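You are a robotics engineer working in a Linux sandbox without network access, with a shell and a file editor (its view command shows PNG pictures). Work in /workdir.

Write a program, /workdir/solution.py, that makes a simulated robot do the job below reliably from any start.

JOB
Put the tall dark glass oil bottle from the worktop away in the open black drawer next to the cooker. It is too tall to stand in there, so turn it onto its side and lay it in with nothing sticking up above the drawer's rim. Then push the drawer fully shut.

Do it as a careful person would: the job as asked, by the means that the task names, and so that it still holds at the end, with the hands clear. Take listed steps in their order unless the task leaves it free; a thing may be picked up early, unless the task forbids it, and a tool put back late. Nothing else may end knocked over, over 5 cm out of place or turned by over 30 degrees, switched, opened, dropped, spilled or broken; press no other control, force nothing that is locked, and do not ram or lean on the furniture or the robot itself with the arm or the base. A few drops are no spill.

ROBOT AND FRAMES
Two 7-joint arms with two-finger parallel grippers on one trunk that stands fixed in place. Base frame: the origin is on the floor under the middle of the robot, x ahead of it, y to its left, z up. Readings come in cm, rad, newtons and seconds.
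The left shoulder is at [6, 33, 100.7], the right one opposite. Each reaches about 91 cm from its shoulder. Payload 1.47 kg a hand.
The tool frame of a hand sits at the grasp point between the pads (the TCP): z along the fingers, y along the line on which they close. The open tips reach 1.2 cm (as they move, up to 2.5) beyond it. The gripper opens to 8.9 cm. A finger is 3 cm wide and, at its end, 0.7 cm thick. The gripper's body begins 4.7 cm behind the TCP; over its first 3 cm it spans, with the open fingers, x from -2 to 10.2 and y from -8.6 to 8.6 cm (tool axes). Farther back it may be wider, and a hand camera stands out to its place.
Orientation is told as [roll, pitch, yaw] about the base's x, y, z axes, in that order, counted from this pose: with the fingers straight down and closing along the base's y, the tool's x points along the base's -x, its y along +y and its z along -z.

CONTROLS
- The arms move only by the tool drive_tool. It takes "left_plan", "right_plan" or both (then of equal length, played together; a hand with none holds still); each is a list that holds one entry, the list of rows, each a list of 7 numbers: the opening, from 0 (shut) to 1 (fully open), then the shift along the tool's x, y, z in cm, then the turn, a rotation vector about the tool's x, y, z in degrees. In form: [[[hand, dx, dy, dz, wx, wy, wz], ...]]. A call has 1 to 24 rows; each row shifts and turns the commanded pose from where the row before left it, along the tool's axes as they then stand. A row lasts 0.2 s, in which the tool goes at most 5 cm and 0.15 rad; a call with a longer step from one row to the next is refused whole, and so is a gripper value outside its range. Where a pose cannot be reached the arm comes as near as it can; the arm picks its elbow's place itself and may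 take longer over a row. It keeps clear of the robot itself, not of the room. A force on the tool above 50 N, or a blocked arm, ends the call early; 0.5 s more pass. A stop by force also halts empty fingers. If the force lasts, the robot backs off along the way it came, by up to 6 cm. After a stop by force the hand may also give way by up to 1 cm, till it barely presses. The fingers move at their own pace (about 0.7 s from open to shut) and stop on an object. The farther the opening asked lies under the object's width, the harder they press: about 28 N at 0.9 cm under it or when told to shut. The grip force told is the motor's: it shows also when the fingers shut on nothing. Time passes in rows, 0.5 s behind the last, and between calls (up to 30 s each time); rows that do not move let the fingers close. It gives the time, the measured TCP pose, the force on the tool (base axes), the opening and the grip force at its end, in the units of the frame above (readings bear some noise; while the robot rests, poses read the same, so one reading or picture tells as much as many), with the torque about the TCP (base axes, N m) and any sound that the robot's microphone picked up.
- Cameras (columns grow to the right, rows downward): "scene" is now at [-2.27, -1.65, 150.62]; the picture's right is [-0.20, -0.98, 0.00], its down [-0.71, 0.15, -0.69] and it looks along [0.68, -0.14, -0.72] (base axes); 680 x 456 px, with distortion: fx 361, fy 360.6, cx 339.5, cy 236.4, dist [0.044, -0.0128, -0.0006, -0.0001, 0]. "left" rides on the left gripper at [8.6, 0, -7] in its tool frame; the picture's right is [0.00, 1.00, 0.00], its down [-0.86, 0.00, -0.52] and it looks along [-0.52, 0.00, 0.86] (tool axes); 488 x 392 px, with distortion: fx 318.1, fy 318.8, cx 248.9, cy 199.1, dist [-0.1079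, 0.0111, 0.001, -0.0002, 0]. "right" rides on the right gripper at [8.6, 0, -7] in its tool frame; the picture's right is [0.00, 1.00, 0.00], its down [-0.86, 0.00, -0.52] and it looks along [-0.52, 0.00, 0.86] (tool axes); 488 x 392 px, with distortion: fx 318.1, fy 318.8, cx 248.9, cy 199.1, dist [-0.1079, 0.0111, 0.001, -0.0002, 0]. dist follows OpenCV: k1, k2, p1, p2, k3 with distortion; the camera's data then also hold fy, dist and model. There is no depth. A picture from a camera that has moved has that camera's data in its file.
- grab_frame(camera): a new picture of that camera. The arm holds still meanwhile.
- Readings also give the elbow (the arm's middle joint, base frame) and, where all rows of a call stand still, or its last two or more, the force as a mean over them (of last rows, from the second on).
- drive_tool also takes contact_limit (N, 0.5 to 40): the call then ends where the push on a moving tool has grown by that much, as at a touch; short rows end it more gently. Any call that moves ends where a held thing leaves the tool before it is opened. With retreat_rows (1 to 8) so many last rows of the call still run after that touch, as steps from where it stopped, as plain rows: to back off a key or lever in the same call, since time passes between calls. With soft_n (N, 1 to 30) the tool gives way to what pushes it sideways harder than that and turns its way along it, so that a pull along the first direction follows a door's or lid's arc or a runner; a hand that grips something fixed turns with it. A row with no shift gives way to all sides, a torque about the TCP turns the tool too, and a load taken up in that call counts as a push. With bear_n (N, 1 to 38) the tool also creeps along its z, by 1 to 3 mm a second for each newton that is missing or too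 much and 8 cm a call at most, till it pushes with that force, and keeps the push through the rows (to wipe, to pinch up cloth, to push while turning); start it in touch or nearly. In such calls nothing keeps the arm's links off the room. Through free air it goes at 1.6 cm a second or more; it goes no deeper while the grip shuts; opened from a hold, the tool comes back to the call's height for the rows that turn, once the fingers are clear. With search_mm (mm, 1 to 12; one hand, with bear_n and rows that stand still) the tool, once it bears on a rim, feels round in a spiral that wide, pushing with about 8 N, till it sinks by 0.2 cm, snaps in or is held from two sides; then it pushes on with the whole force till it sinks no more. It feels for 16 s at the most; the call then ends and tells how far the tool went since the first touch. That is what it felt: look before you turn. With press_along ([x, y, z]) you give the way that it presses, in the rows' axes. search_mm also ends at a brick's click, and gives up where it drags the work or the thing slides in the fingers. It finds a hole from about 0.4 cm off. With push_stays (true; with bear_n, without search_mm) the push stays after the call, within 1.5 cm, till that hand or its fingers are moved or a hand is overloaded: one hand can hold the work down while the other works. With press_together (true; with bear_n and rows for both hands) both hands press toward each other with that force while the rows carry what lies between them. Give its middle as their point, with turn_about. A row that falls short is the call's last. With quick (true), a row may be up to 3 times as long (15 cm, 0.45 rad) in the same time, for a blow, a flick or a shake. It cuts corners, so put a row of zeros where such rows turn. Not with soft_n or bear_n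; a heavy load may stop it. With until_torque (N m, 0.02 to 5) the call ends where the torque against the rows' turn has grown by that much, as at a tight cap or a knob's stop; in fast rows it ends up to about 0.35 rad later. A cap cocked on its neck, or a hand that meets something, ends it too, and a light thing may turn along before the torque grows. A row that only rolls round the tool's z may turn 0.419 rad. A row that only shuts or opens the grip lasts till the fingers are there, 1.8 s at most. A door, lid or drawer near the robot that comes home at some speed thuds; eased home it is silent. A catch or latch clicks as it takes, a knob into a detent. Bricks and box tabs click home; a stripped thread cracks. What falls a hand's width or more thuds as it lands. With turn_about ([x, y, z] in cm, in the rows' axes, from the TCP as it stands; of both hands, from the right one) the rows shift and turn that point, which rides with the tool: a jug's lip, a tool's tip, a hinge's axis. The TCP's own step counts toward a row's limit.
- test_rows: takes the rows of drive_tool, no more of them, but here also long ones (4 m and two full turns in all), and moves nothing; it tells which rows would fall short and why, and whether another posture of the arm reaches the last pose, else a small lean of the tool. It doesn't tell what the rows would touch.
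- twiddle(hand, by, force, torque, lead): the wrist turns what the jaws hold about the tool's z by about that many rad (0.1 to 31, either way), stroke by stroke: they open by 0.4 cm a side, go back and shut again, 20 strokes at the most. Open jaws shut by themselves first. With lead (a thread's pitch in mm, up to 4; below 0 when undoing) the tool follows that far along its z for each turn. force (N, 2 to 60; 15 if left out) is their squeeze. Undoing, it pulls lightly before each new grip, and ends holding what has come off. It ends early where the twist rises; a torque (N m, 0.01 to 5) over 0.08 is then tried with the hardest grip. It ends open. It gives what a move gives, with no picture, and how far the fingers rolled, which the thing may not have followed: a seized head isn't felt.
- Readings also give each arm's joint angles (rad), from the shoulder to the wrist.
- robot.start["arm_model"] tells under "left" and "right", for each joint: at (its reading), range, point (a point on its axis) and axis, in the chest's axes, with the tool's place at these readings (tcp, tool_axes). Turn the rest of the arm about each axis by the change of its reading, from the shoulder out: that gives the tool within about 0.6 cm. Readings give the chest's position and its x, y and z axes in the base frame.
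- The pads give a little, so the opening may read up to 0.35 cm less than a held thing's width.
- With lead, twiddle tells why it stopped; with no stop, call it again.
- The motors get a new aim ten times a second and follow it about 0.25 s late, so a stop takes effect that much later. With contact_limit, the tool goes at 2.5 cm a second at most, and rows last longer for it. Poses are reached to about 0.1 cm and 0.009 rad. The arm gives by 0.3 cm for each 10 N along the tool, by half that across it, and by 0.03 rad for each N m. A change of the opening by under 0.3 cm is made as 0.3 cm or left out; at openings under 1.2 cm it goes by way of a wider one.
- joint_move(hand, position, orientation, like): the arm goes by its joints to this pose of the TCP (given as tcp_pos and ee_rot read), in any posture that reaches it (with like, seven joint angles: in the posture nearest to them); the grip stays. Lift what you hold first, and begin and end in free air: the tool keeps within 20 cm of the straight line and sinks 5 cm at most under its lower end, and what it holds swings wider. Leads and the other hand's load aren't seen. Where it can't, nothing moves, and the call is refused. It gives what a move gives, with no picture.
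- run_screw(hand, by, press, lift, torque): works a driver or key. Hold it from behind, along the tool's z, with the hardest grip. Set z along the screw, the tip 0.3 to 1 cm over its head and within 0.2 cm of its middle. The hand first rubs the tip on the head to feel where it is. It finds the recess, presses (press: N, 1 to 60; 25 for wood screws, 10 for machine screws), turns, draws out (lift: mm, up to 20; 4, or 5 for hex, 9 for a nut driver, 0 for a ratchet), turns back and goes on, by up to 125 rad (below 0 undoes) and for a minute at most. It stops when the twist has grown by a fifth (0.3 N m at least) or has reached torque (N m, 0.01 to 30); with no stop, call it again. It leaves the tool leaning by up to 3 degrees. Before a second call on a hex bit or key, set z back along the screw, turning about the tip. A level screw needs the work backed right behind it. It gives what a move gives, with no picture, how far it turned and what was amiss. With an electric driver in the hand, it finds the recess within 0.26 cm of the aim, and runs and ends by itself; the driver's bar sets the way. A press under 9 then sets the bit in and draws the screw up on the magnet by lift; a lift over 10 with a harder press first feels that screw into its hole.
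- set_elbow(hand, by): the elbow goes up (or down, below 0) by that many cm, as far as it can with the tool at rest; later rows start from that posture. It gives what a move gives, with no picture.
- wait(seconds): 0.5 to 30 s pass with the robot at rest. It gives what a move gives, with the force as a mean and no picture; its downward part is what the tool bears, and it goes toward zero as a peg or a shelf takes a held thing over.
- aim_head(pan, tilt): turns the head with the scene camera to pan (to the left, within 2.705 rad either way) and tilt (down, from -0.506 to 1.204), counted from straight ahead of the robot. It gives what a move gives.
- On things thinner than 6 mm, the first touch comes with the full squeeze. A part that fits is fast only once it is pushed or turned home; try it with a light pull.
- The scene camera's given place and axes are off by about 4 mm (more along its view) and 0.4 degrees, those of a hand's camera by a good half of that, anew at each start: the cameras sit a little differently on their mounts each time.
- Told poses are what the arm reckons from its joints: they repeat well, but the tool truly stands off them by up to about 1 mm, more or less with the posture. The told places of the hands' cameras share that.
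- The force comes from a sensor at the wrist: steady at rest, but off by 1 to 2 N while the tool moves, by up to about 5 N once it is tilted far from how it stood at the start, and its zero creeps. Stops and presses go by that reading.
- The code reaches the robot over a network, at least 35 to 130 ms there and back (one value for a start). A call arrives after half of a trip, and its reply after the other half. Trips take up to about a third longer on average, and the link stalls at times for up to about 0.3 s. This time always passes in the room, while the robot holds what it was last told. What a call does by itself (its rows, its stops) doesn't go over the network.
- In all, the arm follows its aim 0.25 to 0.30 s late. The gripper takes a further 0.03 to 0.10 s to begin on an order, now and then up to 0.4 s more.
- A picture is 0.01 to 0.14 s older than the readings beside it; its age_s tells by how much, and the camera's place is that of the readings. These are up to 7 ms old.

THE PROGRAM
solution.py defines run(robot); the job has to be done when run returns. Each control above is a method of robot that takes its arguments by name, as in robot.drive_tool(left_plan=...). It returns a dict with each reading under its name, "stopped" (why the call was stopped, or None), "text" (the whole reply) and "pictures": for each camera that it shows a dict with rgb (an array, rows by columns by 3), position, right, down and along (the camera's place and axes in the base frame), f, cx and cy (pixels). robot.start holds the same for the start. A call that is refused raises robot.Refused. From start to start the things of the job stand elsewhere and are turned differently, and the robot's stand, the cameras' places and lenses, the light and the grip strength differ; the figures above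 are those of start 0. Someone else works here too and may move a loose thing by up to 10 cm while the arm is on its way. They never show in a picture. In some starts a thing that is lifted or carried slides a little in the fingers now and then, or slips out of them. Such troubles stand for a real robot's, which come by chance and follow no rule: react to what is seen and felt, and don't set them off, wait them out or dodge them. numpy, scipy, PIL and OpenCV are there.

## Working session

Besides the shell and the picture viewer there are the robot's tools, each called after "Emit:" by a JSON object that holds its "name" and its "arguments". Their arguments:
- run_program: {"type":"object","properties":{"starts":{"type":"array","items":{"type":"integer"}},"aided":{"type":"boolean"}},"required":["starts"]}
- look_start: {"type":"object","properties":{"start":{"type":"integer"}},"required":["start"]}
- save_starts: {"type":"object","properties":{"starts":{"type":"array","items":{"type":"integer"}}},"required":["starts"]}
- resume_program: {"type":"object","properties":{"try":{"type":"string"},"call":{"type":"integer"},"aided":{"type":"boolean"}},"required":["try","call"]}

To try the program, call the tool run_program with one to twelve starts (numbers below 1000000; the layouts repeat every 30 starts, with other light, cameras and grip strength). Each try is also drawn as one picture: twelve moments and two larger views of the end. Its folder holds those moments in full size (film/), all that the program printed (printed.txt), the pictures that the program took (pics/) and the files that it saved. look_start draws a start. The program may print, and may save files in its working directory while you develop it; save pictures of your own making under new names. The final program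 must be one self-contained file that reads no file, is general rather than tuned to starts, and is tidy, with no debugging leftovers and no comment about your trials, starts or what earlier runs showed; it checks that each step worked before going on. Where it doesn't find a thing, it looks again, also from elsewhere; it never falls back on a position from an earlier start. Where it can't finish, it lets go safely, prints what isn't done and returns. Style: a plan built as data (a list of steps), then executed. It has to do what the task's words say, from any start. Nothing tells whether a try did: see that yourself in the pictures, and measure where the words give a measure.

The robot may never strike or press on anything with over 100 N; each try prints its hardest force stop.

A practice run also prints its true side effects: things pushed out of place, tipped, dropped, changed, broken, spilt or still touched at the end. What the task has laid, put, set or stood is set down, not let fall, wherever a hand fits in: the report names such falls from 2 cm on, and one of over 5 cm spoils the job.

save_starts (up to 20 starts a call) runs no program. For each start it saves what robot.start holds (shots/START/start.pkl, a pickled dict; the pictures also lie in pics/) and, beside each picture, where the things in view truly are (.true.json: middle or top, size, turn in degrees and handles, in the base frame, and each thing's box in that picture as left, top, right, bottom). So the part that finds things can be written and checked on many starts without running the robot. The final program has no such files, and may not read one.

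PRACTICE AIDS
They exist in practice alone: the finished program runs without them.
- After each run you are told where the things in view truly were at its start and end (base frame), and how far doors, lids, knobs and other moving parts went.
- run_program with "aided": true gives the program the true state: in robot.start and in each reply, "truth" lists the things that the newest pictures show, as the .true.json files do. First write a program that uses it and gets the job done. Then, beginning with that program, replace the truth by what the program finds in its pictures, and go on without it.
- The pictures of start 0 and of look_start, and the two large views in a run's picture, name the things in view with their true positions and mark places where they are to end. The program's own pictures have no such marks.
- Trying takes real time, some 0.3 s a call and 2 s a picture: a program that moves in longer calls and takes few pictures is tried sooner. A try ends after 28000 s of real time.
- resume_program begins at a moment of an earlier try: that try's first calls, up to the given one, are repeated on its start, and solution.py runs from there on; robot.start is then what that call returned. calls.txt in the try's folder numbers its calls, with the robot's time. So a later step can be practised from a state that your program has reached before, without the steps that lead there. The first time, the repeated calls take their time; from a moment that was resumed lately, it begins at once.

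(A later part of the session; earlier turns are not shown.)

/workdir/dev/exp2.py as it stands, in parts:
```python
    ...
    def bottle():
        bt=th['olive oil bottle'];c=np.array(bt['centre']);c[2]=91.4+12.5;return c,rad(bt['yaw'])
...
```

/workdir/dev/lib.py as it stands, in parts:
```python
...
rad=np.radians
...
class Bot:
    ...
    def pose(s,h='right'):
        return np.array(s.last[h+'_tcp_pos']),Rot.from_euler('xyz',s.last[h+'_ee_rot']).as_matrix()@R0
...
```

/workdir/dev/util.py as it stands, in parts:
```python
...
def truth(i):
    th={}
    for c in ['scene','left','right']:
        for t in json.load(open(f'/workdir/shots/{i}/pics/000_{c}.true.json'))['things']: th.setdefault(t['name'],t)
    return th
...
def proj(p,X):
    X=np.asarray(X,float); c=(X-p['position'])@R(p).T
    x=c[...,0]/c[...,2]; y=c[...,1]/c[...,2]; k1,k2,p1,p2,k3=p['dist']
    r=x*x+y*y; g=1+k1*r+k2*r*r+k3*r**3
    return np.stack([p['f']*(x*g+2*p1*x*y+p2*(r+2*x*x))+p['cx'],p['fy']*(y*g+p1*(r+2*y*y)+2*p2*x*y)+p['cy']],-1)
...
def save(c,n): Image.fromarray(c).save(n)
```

View /tmp/a.png

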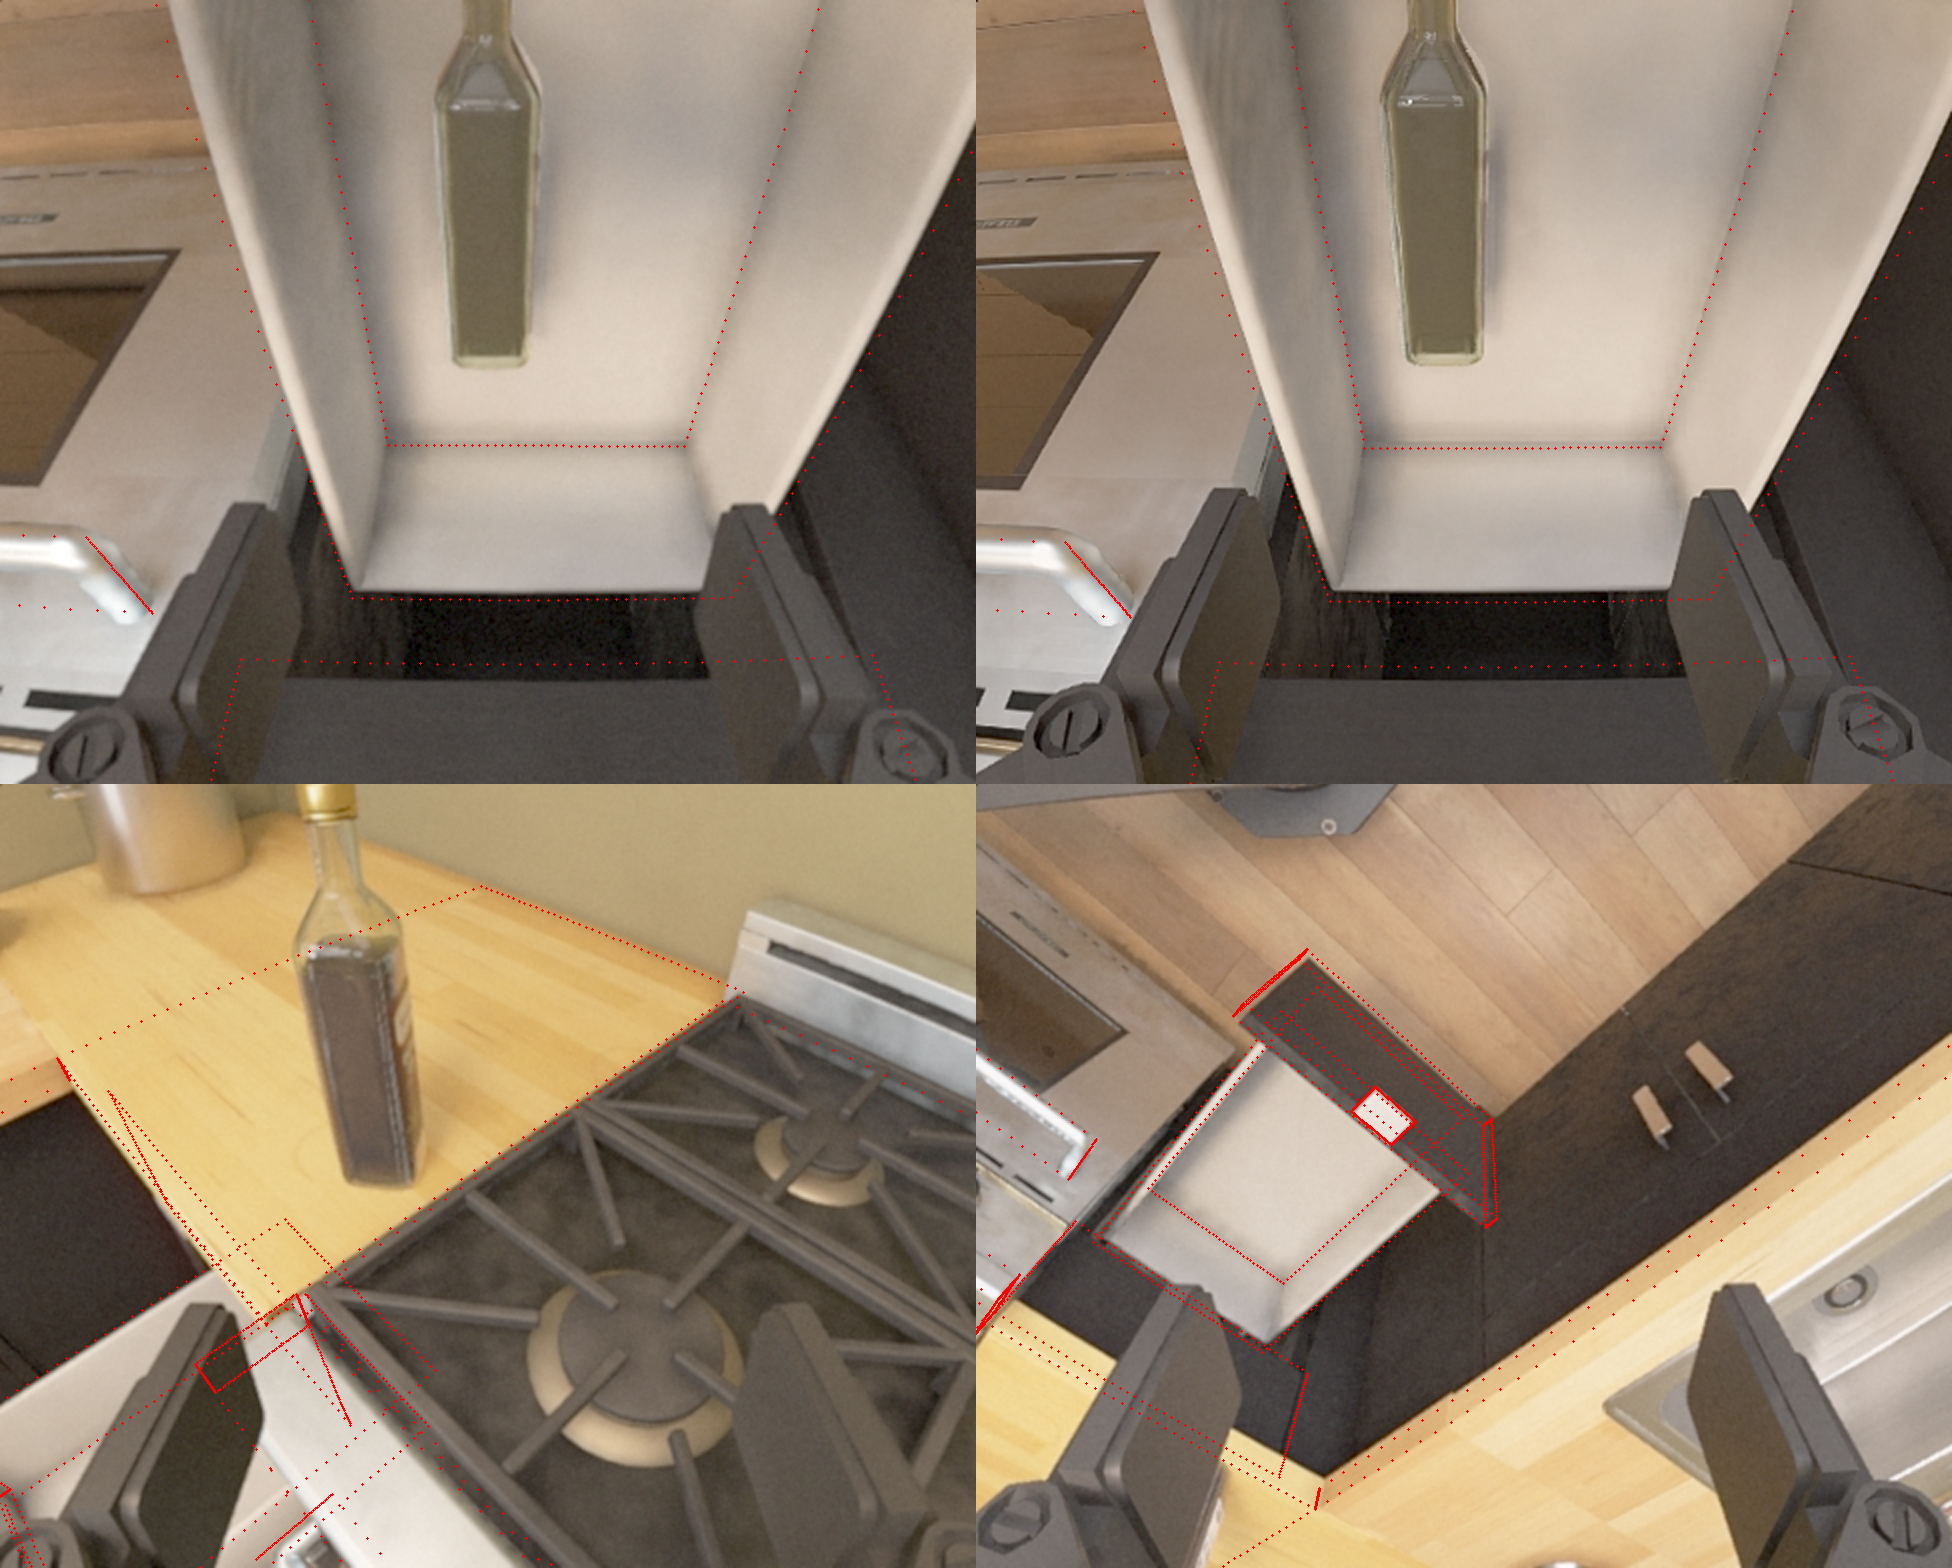

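```bash
cd /workdir/dev; cat > p0_head.py <<'EOF'
"""Lay the oil bottle in the open drawer beside the cooker and push the drawer shut.

Lengths are in cm and angles in rad. The kitchen frame (u, v, z) has its origin on the floor
under the middle of the shut drawer's face: u points into the cabinet, v to its left, z up.
The bottle's frame has its origin in the middle of its foot and z along its neck.
"""
from collections import namedtuple

import cv2
import numpy as np
from scipy.optimize import minimize
from scipy.spatial.transform import Rotation

UP = np.array([0.0, 0.0, 1.0])
FINGERS_DOWN = np.diag([-1.0, 1.0, -1.0])

# The furniture.
WORKTOP_Z, WORKTOP_EDGE_U, WORKTOP_UNDERSIDE_Z = 91.4, -2.4, 88.4
COOKER_V, SINK_SIDE_V, WALL_U = -19.8, 24.5, 60.0
FRONT_TOP_Z, FRONT_THICKNESS, FRONT_HALF = 69.5, 2.0, 19.4
TAB_OUT, TAB_IN, TAB_HALF = 2.7, 1.6, 3.1
RIM_Z, FLOOR_Z, BOX_HALF, BOX_INNER_HALF, BOX_LENGTH = 59.4, 43.7, 16.1, 14.9, 51.0

# The bottle: a square body with rounded corners, a shoulder and a neck.
BOTTLE_LENGTH, BOTTLE_HALF, BODY_LENGTH, CORNER_RADIUS = 28.8, 3.1, 18.0, 1.0

Pose = namedtuple("Pose", "at axes")


def unit(vector):
    return np.asarray(vector, float) / np.linalg.norm(vector)


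def turn(axis, angle):
    x, y, z = axis
    cross = np.array([[0, -z, y], [z, 0, -x], [-y, x, 0]])
    return np.eye(3) + np.sin(angle) * cross + (1 - np.cos(angle)) * cross @ cross


def turn_between(first, second):
    """Rotation vector, in base axes, that takes the first axes to the second."""
    return Rotation.from_matrix(second @ first.T).as_rotvec()


def bearing(vector):
    return np.arctan2(vector[1], vector[0])


def placed(pose, points):
    return pose.at + np.asarray(points, float) @ pose.axes.T


def local(pose, points):
    return (np.asarray(points, float) - pose.at) @ pose.axes


def grid(*spans):
    return np.stack(np.meshgrid(*spans, indexing="ij"), -1).reshape(-1, len(spans)).astype(float)


def ramp(value, low, high):
    return np.clip((value - low) / (high - low), 0, 1)


def climb(score, start, steps, tries=200):
    """Local maximum of score near start, and its value."""
    start, steps = np.asarray(start, float), np.asarray(steps, float)
    simplex = np.vstack([np.zeros(len(start)), np.eye(len(start))])
    best = minimize(lambda x: -score(start + x * steps), simplex[0], method="Nelder-Mead",
                    options=dict(initial_simplex=simplex, xatol=0.02, fatol=1e-4, maxfev=tries))
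    return start + best.x * steps, -best.fun


EOF
cat > p1_vision.py <<'EOF'
# ---------------------------------------------------------------------------------------------
# Seeing

class View:
    """A picture with its camera model, and maps of how pale, dark and wooden its pixels are."""

    def __init__(self, picture, camera):
        self.eye = np.asarray(picture["position"], float)
        self.axes = np.array([picture["right"], picture["down"], picture["along"]], float)
        self.focal = np.array([picture["f"], picture.get("fy", picture["f"])])
        self.middle = np.array([picture["cx"], picture["cy"]])
        self.dist = picture.get("dist", [0] * 5)
        rgb = cv2.GaussianBlur(np.asarray(picture["rgb"], np.float32), (0, 0), 0.6)
        if camera != "scene":
            rows, columns = np.indices(rgb.shape[:2])
            fingers = ((rows - self.middle[1] > 0.12 * self.focal[1])
                       & (abs(columns - self.middle[0]) > 0.33 * self.focal[0]))
            rgb[fingers] = np.nan
        high, low = rgb.max(2), rgb.min(2)
        white = np.nanpercentile(high, 90)
        yellow = rgb[..., 1] - rgb[..., 2]
        self.light = ramp(high / white, 0.15, 0.65)
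        self.dark = 1 - ramp(high / white, 0.25, 0.42)
        self.pale = (1 - self.dark) * (1 - ramp(1 - low / (high + 1), 0.32, 0.45))
        self.wood = ramp(yellow / max(np.nanpercentile(yellow, 95), 50), 0.15, 0.8)

    def project(self, points):
        seen = (points - self.eye) @ self.axes.T
        depth = np.maximum(seen[..., 2], 1e-3)
        x, y = np.clip(seen[..., 0] / depth, -1.6, 1.6), np.clip(seen[..., 1] / depth, -1.6, 1.6)
        k1, k2, p1, p2, k3 = self.dist
        r = x * x + y * y
        gain = 1 + r * (k1 + r * (k2 + r * k3))
        bent = np.stack([x * gain + 2 * p1 * x * y + p2 * (r + 2 * x * x),
                         y * gain + p1 * (r + 2 * y * y) + 2 * p2 * x * y], -1)
        return np.where(seen[..., 2:] > 1, bent * self.focal + self.middle, -1e4)

    def read(self, name, pixels):
        """The named map at these pixels; NaN outside the picture and on the hand's fingers."""
        values = map_coordinates(getattr(self, name), [pixels[..., 1], pixels[..., 0]],
                                 order=1, cval=np.nan)
        return values

    def sample(self, name, points):
        return self.read(name, self.project(points))


def known_mean(values, axis=None, fill=0.0):
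    known = np.isfinite(values)
    count = known.sum(axis)
    return np.where(count > 0, np.where(known, values, 0).sum(axis) / np.maximum(count, 1), fill)


def floor_pose(x, y, yaw):
    return Pose(np.array([x, y, 0.0]), turn(UP, yaw))


def edge(first, last, bright_side, count):
    """Points along an edge, each with the direction in which the brighter side lies."""
    return np.hstack([np.linspace(first, last, count), np.tile(bright_side, (count, 1))])


# Patches and edges of the open drawer, counted from the middle of its face.
DRAWER_PATCHES = [
    ("pale", FRONT_TOP_Z, grid([-2, -1, 0, 1], [-2, -1, 0, 1, 2])),
    ("dark", FRONT_TOP_Z, grid([1], [*range(-18, -5), *range(6, 19)])),
    ("pale", RIM_Z, grid(range(10, 32, 3), range(-13, 14, 2))),
    ("dark", RIM_Z, grid(range(8, 32, 3), [19, 21])),
    ("dark", RIM_Z, grid([-1, 1], range(-16, -4, 2))),
]
DRAWER_EDGES = np.vstack([
    edge([-TAB_OUT, -2.4, FRONT_TOP_Z], [-TAB_OUT, 2.4, FRONT_TOP_Z], [1, 0, 0], 6),
    edge([-2, TAB_HALF, FRONT_TOP_Z], [1, TAB_HALF, FRONT_TOP_Z], [0, -1, 0], 6),
    edge([-2, -TAB_HALF, FRONT_TOP_Z], [1, -TAB_HALF, FRONT_TOP_Z], [0, 1, 0], 6),
    edge([FRONT_THICKNESS, -15, FRONT_TOP_Z], [FRONT_THICKNESS, -4, FRONT_TOP_Z], [1, 0, 0], 10),
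    edge([8, BOX_HALF, RIM_Z], [38, BOX_HALF, RIM_Z], [0, -1, 0], 24),
])
WORKTOP_EDGES = np.vstack([
    edge([WORKTOP_EDGE_U, -17, WORKTOP_UNDERSIDE_Z], [WORKTOP_EDGE_U, 22, WORKTOP_UNDERSIDE_Z],
         [0, 0, 1], 24),
    edge([-55, SINK_SIDE_V, WORKTOP_UNDERSIDE_Z], [-5, SINK_SIDE_V, WORKTOP_UNDERSIDE_Z],
         [0, 0, 1], 16),
])

Kitchen = namedtuple("Kitchen", "frame opening")


def edge_contrast(views, frame, edges, reach=(0.5, 1.2)):
    steps = np.multiply.outer(reach, edges[:, 3:])
    return float(known_mean(np.array([
        view.sample("light", placed(frame, edges[:, :3] + steps))
        - view.sample("light", placed(frame, edges[:, :3] - steps)) for view in views])))


def find_drawer(views):
    """The kitchen's frame and how far the drawer stands open, or None."""
    xs, ys, margin = np.arange(-30, 150), np.arange(-110, 110), 42
    plans = {(name, z): known_mean(np.array([v.sample(name, grid(xs, ys, [z])) for v in views]), 0)
             .reshape(len(xs), len(ys)).astype(np.float32) for name, z, _ in DRAWER_PATCHES}
    inner = (len(xs) - 2 * margin, len(ys) - 2 * margin)
    match, guess = -1, None
    for yaw in np.radians(np.arange(-180, 180, 3)):
        total = np.zeros(inner, np.float32)
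        for name, z, patch in DRAWER_PATCHES:
            cells = np.rint(patch @ turn(UP, yaw)[:2, :2].T).astype(int) + margin
            total += sum(plans[name, z][i:i + inner[0], j:j + inner[1]] for i, j in cells) / len(cells)
        i, j = np.unravel_index(total.argmax(), inner)
        if total[i, j] / len(DRAWER_PATCHES) > match:
            match, guess = total[i, j] / len(DRAWER_PATCHES), (xs[i + margin], ys[j + margin], yaw)

    def shut_frame(x, y, yaw, opening):
        return floor_pose(x + opening * np.cos(yaw), y + opening * np.sin(yaw), yaw)

    def fit(guess, reach):
        return (edge_contrast(views, floor_pose(*guess[:3]), DRAWER_EDGES, reach)
                + edge_contrast(views, shut_frame(*guess), WORKTOP_EDGES, reach)) / 2

    wide = (0.7, 1.5, 3.0)
    guess = max(((*guess, opening) for opening in np.arange(15.0, 48)), key=lambda g: fit(g, wide))
    for reach in (wide, (0.5, 1.2)):
        guess, contrast = climb(lambda g: fit(g, reach), guess, [1, 1, 0.03, 1], 400)
    note("drawer", guess, match, contrast)
    if match < 0.7 or contrast < 0.25:
        return None
    return Kitchen(shut_frame(*guess), guess[3])


def body_rings():
    angles = np.radians([quarter + part for quarter in (0, 90, 180, 270) for part in (0, 30, 60, 90)])
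    corners = np.repeat([[1, 1], [-1, 1], [-1, -1], [1, -1]], 4, 0) * (BOTTLE_HALF - CORNER_RADIUS)
    ring = corners + CORNER_RADIUS * np.c_[np.cos(angles), np.sin(angles)]
    return np.vstack([np.c_[ring, np.full(len(ring), z)] for z in (0.2, BODY_LENGTH)])


BODY_RINGS = body_rings()


def outline_contrast(view, bottle, ground, reach):
    """How well the foot and the sides of the bottle's body stand out from the named ground."""
    pixels = view.project(placed(bottle, BODY_RINGS))
    if pixels.min() < -5e3:
        return 0.0
    hull = cv2.convexHull(pixels.astype(np.float32), returnPoints=False)[:, 0]
    following = np.roll(hull, -1)
    real = np.minimum(hull, following) < len(BODY_RINGS) // 2
    first, along = pixels[hull[real]], pixels[following[real]] - pixels[hull[real]]
    lengths = np.linalg.norm(along, axis=1) + 1e-6
    ends = np.cumsum(lengths)
    marks = (np.arange(120) + 0.5) / 120 * ends[-1]
    side = np.searchsorted(ends, marks)
    spots = first[side] + along[side] * (1 - (ends[side] - marks) / lengths[side])[:, None]
    outward = (along[:, ::-1] * [1, -1] / lengths[:, None])[side]
    steps = np.multiply.outer(reach, outward) * view.focal[0] / np.linalg.norm(bottle.at - view.eye)
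    contrast = view.read(ground, spots + steps) - view.read(ground, spots - steps)
    return float(np.nansum(contrast) / max(np.isfinite(contrast).sum(), 0.7 * contrast.size))


def standing(x, y, yaw):
    return Pose(np.array([x, y, WORKTOP_Z]), turn(UP, yaw))


def separate_peaks(guesses, scores, count, apart):
    peaks = []
    scores = scores.copy()
    for _ in range(count):
        peaks.append(guesses[scores.argmax()])
        scores[np.linalg.norm(guesses[:, :2] - peaks[-1][:2], axis=1) < apart] = -np.inf
    return peaks


def find_standing(view, kitchen):
    """The best fit of an upright bottle on the worktop, and how well it fits."""
    feet = placed(kitchen.frame, grid(np.arange(-1, 50, 0.8), np.arange(COOKER_V, 55, 0.8), [WORKTOP_Z]))
    ahead = (feet - view.eye) * [1, 1, 0]
    ahead /= np.linalg.norm(ahead, axis=1, keepdims=True)
    axes = np.stack([ahead, np.cross(UP, ahead), np.broadcast_to(UP, ahead.shape)], 1)

    def wood(points, fill):
        return np.nan_to_num(view.sample("wood", feet[:, None] + points @ axes), nan=fill).mean(1)

    heights = np.arange(1, 18, 2)
    scores = (wood(grid([0], [-5, 5], heights), 0.4) + 0.4 * wood(grid([-6], [-2, 0, 2], [0]), 0.4)
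              - 1.4 * wood(np.vstack([grid([0], [-2.2, 0, 2.2], heights), grid([-2.5], [-1, 1], [0.5, 1])]), 0.6))
    fits = []
    for foot in separate_peaks(feet, scores, 3, 4.0):
        fits += [climb(lambda g: outline_contrast(view, standing(*g), "wood", (0.4, 1.0)),
                       [*foot[:2], yaw], [0.8, 0.8, 0.25], 70) for yaw in np.radians([0, 30, 60])]
    fits.sort(key=lambda fit: -fit[1])
    guess, _ = max((climb(lambda g: outline_contrast(view, standing(*g), "wood", (0.12, 0.25, 0.5)),
                          fit[0], [0.3, 0.3, 0.1]) for fit in fits[:3]), key=lambda fit: fit[1])
    return standing(*guess), outline_contrast(view, standing(*guess), "wood", (0.6, 1.0))


EOF
sed -i 's/^from scipy.optimize import minimize/from scipy.ndimage import map_coordinates\nfrom scipy.optimize import minimize/' p0_head.py
cat > t_vis.py <<'EOF'
import sys,time,glob,pickle
import util
NOTE={}
def note(k,*a): NOTE[k]=a
exec(open('p0_head.py').read()+open('p1_vision.py').read())
np.set_printoptions(precision=2,suppress=True,linewidth=200)
def tk(i):
    h=np.array(util.truth(i%30)['left cabinet middle drawer']['handles'][0])*[1,1,0]
    return Kitchen(Pose(h+42.35*np.array([1,-1,0])/2**.5,turn(UP,-np.pi/4)),40.)
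def berr(b,t,eye):
    e=b.at[:2]-t['centre'][:2];d=unit((b.at-eye)[:2])
    return np.array([e@d,d[0]*e[1]-d[1]*e[0],(np.degrees(bearing(b.axes[:,0]))-t['yaw']+45)%90-45])
if __name__=='__main__':
  if sys.argv[1]=='d':
    for i in range(30):
        s=util.start(i);t0=time.time();V=[View(p,c) for c,p in s['pictures'].items()]
        k=find_drawer(V);T=tk(i);dt=time.time()-t0
        b,sc=find_standing(V[0],T)
        print(i,k and (local(T.frame,k.frame.at)[:2],round(np.degrees(bearing(k.frame.axes[:,0]))+45,2),round(k.opening,2)),np.array(NOTE['drawer'][1:]),round(dt,1),'| bottle',berr(b,util.truth(i)['olive oil bottle'],V[0].eye),round(sc,2),round(time.time()-t0-dt,1))
  else:
    for f in sorted(glob.glob(sys.argv[2]+'/data.pkl')):
        i=int(f.split('start')[1].split('/')[0])
        for d in pickle.load(open(f,'rb')):
            if d['tag'] in('survey','view','near13','near7') and d['cam']!='left' and 'olive oil bottle' in d['truth']:
                v=View(d['pic'],d['cam']);b,sc=find_standing(v,tk(i));print(i,d['tag'],d['cam'],berr(b,d['truth']['olive oil bottle'],v.eye),round(sc,2))
EOF
python3 t_vis.py d 2>&1 | sed -e 's/np.float64//g' -e 's/array//g'; python3 t_vis.py b '../runs/004*'
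```

```text
0 (([-1.62, -0.58]), (-0.25), (38.51)) [0.97 0.73] 0.4 | bottle [  0.93   0.5  -15.03] 0.82 0.2
1 (([-1.63, -0.18]), (-0.08), (38.53)) [0.95 0.74] 0.3 | bottle [ 0.44  0.32 21.34] 0.69 0.2
2 (([-1.37,  0.07]), (-0.37), (38.7)) [0.95 0.73] 0.3 | bottle [  1.94   0.82 -14.75] 0.81 0.1
3 (([-1.67, -0.67]), (-0.44), (38.19)) [0.91 0.68] 0.3 | bottle [1.4  0.23 4.09] 0.82 0.1
4 (([-1.42,  0.01]), (-0.87), (38.34)) [0.94 0.64] 0.4 | bottle [ 1.38  0.59 14.23] 0.88 0.1
5 (([-1.58, -0.57]), (0.01), (38.63)) [0.95 0.68] 0.3 | bottle [ 0.43  0.22 18.8 ] 0.78 0.1
6 (([-1.02, -0.44]), (-0.53), (38.97)) [0.96 0.75] 0.4 | bottle [ 1.39  0.01 12.2 ] 0.51 0.2
7 (([-1.07, -0.42]), (-0.53), (38.79)) [0.94 0.68] 0.3 | bottle [ 0.3   0.37 19.98] 0.86 0.1
8 (([-1.04, -0.4 ]), (-0.23), (38.76)) [0.95 0.77] 0.3 | bottle [ 2.2  -0.18  3.41] 0.79 0.2
9 (([-1.09, -0.01]), (0.06), (38.92)) [0.95 0.71] 0.3 | bottle [ -1.33  -0.56 -41.41] 0.26 0.1
10 (([-1.78, -0.46]), (-0.27), (38.21)) [0.96 0.67] 0.4 | bottle [  0.38  -0.17 -23.39] 0.7 0.1
11 (([-1.61, -0.09]), (0.05), (38.36)) [0.93 0.69] 0.3 | bottle [0.8  0.46 5.14] 0.89 0.2
12 (([-0.82, -0.28]), (-0.47), (38.95)) [0.93 0.65] 0.3 | bottle [  2.46   0.19 -18.33] 0.72 0.1
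13 (([-2.45, -0.71]), (0.26), (38.08)) [0.97 0.77] 0.3 | bottle [0.29 0.4  7.53] 0.84 0.2
14 (([-0.96, -0.15]), (-0.08), (38.78)) [0.96 0.72] 0.3 | bottle [ 2.22 -0.5  21.47] 0.78 0.1
15 (([-1.6 ,  0.14]), (0.38), (38.71)) [0.93 0.68] 0.4 | bottle [ 1.51  1.46 20.75] 0.8 0.2
16 (([-1.49, -0.23]), (0.1), (38.7)) [0.96 0.78] 0.4 | bottle [  1.23   0.76 -21.03] 0.89 0.1
17 (([-1.19, -0.27]), (-0.15), (38.4)) [0.94 0.7 ] 0.3 | bottle [ 2.73 -0.48 -9.45] 0.62 0.2
18 (([-1.23, -0.56]), (-0.59), (38.35)) [0.94 0.62] 0.4 | bottle [-14.25   0.1  -19.73] 0.33 0.2
19 (([-1.71,  0.11]), (0.67), (38.33)) [0.96 0.58] 0.3 | bottle [-0.18 -0.32 28.7 ] 0.84 0.1
20 (([-1.63, -0.33]), (-0.34), (38.26)) [0.96 0.82] 0.3 | bottle [  0.62   0.22 -16.15] 0.78 0.1
21 (([-1.28, -0.57]), (-0.62), (38.38)) [0.94 0.71] 0.4 | bottle [ 1.5  -0.2  -5.82] 0.75 0.2
22 (([-1.37,  0.37]), (0.08), (38.38)) [0.95 0.72] 0.3 | bottle [ 2.31  0.79 24.66] 0.84 0.1
23 (([-1.67, -0.51]), (0.15), (38.24)) [0.95 0.7 ] 0.3 | bottle [ 1.69  0.02 20.47] 0.7 0.1
24 (([-1.04,  0.16]), (0.18), (38.79)) [0.98 0.74] 0.4 | bottle [ 2.21  0.51 18.17] 0.74 0.1
25 (([-0.9, -0.2]), (-0.41), (38.81)) [0.92 0.58] 0.3 | bottle [ 11.3   -0.49 -11.44] 0.52 0.2
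26 (([-1.15, -0.37]), (-0.3), (38.69)) [0.95 0.75] 0.3 | bottle [ 1.04  0.19 11.63] 0.86 0.2
27 (([-3.32, -0.63]), (0.07), (37.8)) [0.9  0.64] 0.4 | bottle [ -1.19   0.65 -21.35] 0.74 0.1
28 (([-1.69,  0.02]), (0.05), (38.45)) [0.93 0.54] 0.3 | bottle [-0.27 -0.66 18.98] 0.62 0.1
29 (([-0.96,  0.49]), (0.61), (38.7)) [0.92 0.66] 0.4 | bottle [ 1.83  0.28 15.76] 0.61 0.1
22 survey scene [ 2.76  0.62 26.98] 0.87
22 survey right [ 0.95  0.09 -5.71] 0.86
22 view right [  0.86   0.39 -10.58] 0.87
22 view scene [ 2.77  0.62 28.15] 0.73
22 near13 right [  1.16  -0.35 -17.82] 0.88
22 near7 right [  1.25  -0.36 -19.38] 0.87
3 survey scene [2.16 0.19 5.94] 0.81
3 survey right [  1.39   0.   -17.43] 0.88
3 view right [ 0.83 -0.24  8.17] 0.95
3 view scene [2.23 0.19 5.94] 0.8
3 near13 right [ 0.69 -0.11  1.  ] 0.99
3 near7 right [ 0.46 -0.14 -0.04] 0.95
5 survey scene [ 0.44  0.27 18.  ] 0.79
5 survey right [ 0.77 -0.4  -6.73] 0.86
5 view right [  1.06  -0.04 -13.27] 0.86
5 view scene [ 0.67  0.44 27.85] 0.82
5 near13 right [  0.75  -0.58 -11.28] 0.79
5 near7 right [ 0.74 -0.35 -3.71] 0.73
7 survey scene [ 0.38  0.38 20.08] 0.87
7 survey right [ 1.02  0.66 -5.03] 0.81
7 view right [  0.53   0.47 -13.56] 0.93
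7 view scene [ 0.51  0.4  22.78] 0.71
7 near13 right [1.26 0.45 1.19] 0.8
7 near7 right [0.69 0.61 8.97] 0.79
8 survey scene [1.9  0.08 8.79] 0.78
8 survey right [  0.89   0.06 -22.92] 0.62
8 view right [ 0.76 -0.11  8.52] 0.73
8 view scene [ 2.04 -0.06  4.86] 0.75
8 near13 right [ 0.81  0.01 -0.84] 0.98
8 near7 right [0.5  0.11 2.95] 0.93
9 survey scene [  1.78  -0.12 -13.89] 0.82
9 survey right [0.47 0.02 8.9 ] 0.8
9 view right [ 0.41 -0.06 -0.4 ] 0.94
9 view scene [  1.65  -0.12 -13.89] 0.81
9 near13 right [ 0.22 -0.31 -9.18] 0.96
9 near7 right [0.04 0.03 2.74] 0.89
```

```bash
cd /workdir/dev; sed -i 's/91.4, -2.4, 88.4/91.4, -2.4, 87.4/' p0_head.py; cat > t_ov.py <<'EOF'
from t_vis import *
ims=[];ws=[]
for i,tag in [(22,'near13'),(5,'near13'),(7,'view'),(8,'view'),(9,'near13')]:
    d=[x for x in pickle.load(open(f'../runs/004_start{i}/data.pkl','rb')) if x['tag']==tag and x['cam']=='right'][0]
    v=View(d['pic'],'right');t=d['truth']['olive oil bottle'];b=standing(*t['centre'][:2],np.radians(t['yaw']))
    px=v.project(placed(b,BODY_RINGS));x0=int(px[:,0].mean())-80;y1=min(392,int(px[:,1].max())+15);y0=max(0,y1-300)
    for L,src in ((ims,d['pic']['rgb']),(ws,np.repeat((np.nan_to_num(v.wood)*255).astype(np.uint8)[...,None],3,2))):
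        c=np.zeros((300,160,3),np.uint8);c[:y1-y0]=src[y0:y1,x0:x0+160];c=cv2.resize(c,None,fx=2.5,fy=2.5,interpolation=cv2.INTER_CUBIC)
        for q in (px-[x0,y0]+.5)*2.5-.5: cv2.circle(c,tuple(np.round(q).astype(int)),2,(255,0,0),-1)
        L.append(c)
util.save(np.vstack([np.hstack(ims),np.hstack(ws)]),'/tmp/a.png')
EOF
python3 t_ov.py; grep -E 'truth (near7|grip|lift)|grip t=|^D ' ../runs/004_start[78]/printed.txt | cut -c1-260
```

```text
../runs/004_start7/printed.txt:D 88.9611403928704 dev 35.92664642390561 used 26.046818657331567 wd 64.16154031401875
../runs/004_start7/printed.txt:   truth near7 [92.6, -12.9, 105.8] 49.0 0 in hand [ 1.79 -0.21  6.46]
../runs/004_start7/printed.txt:[16] drive_tool grip t=18.9 p=[92.53, -12.83, 103.89] rot=[0.0, 1.311, -2.459] q=[-2.75 -1.25  2.25  0.61  2.11  0.76 -1.42] el=[34.2, -25.61, 106.8] F=[1.0, -2.0, -0.6] T=[0.11, 0.22, 0.57] w=6.51 ff=27.8 stop=None pics=[]
../runs/004_start7/printed.txt:   truth grip [92.6, -12.9, 105.8] 48.0 0 in hand [ 1.85  0.1  -0.48]
../runs/004_start7/printed.txt:   truth lift [92.6, -13.0, 110.7] 48.0 0 in hand [ 1.86  0.15 -0.57]
../runs/004_start7/printed.txt:   truth lift [92.6, -13.1, 110.7] 48.0 0 in hand [ 1.84  0.23 -0.63]
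../runs/004_start8/printed.txt:D 88.37044689827025 dev -28.452890722015542 used -28.452890722015542 wd 63.89874691580022
../runs/004_start8/printed.txt:   truth near7 [88.2, -0.7, 105.8] -7.0 0 in hand [1.89 0.07 6.55]
../runs/004_start8/printed.txt:[16] drive_tool grip t=18.9 p=[88.21, -0.66, 103.92] rot=[0.026, 1.309, 3.047] q=[-2.34 -1.57  1.36  0.65  1.1   0.48  0.65] el=[30.0, -15.51, 101.71] F=[-0.3, -1.6, 1.9] T=[-0.06, -0.19, 0.5] w=6.15 ff=28.1 stop=None pics=[]
../runs/004_start8/printed.txt:   truth grip [88.2, -0.7, 105.8] -7.0 0 in hand [ 1.81  0.05 -0.49]
../runs/004_start8/printed.txt:   truth lift [88.2, -0.8, 110.7] -7.0 0 in hand [ 1.88  0.01 -0.5 ]
../runs/004_start8/printed.txt:   truth lift [88.2, -0.8, 110.7] -7.0 0 in hand [ 1.88  0.01 -0.5 ]
../runs/004_start8/printed.txt:[38] drive_tool grip t=41.3 p=[62.46, 1.29, 46.9] rot=[0.002, -0.26, -0.785] q=[-2.28 -1.95  2.15  0.48  0.92  0.89 -1.8 ] el=[26.4, -16.0, 87.29] F=[-0.2, -0.8, 0.0] T=[0.11, -0.04, 0.04] w=7.71 ff=0.0 stop=None pics=[]
```

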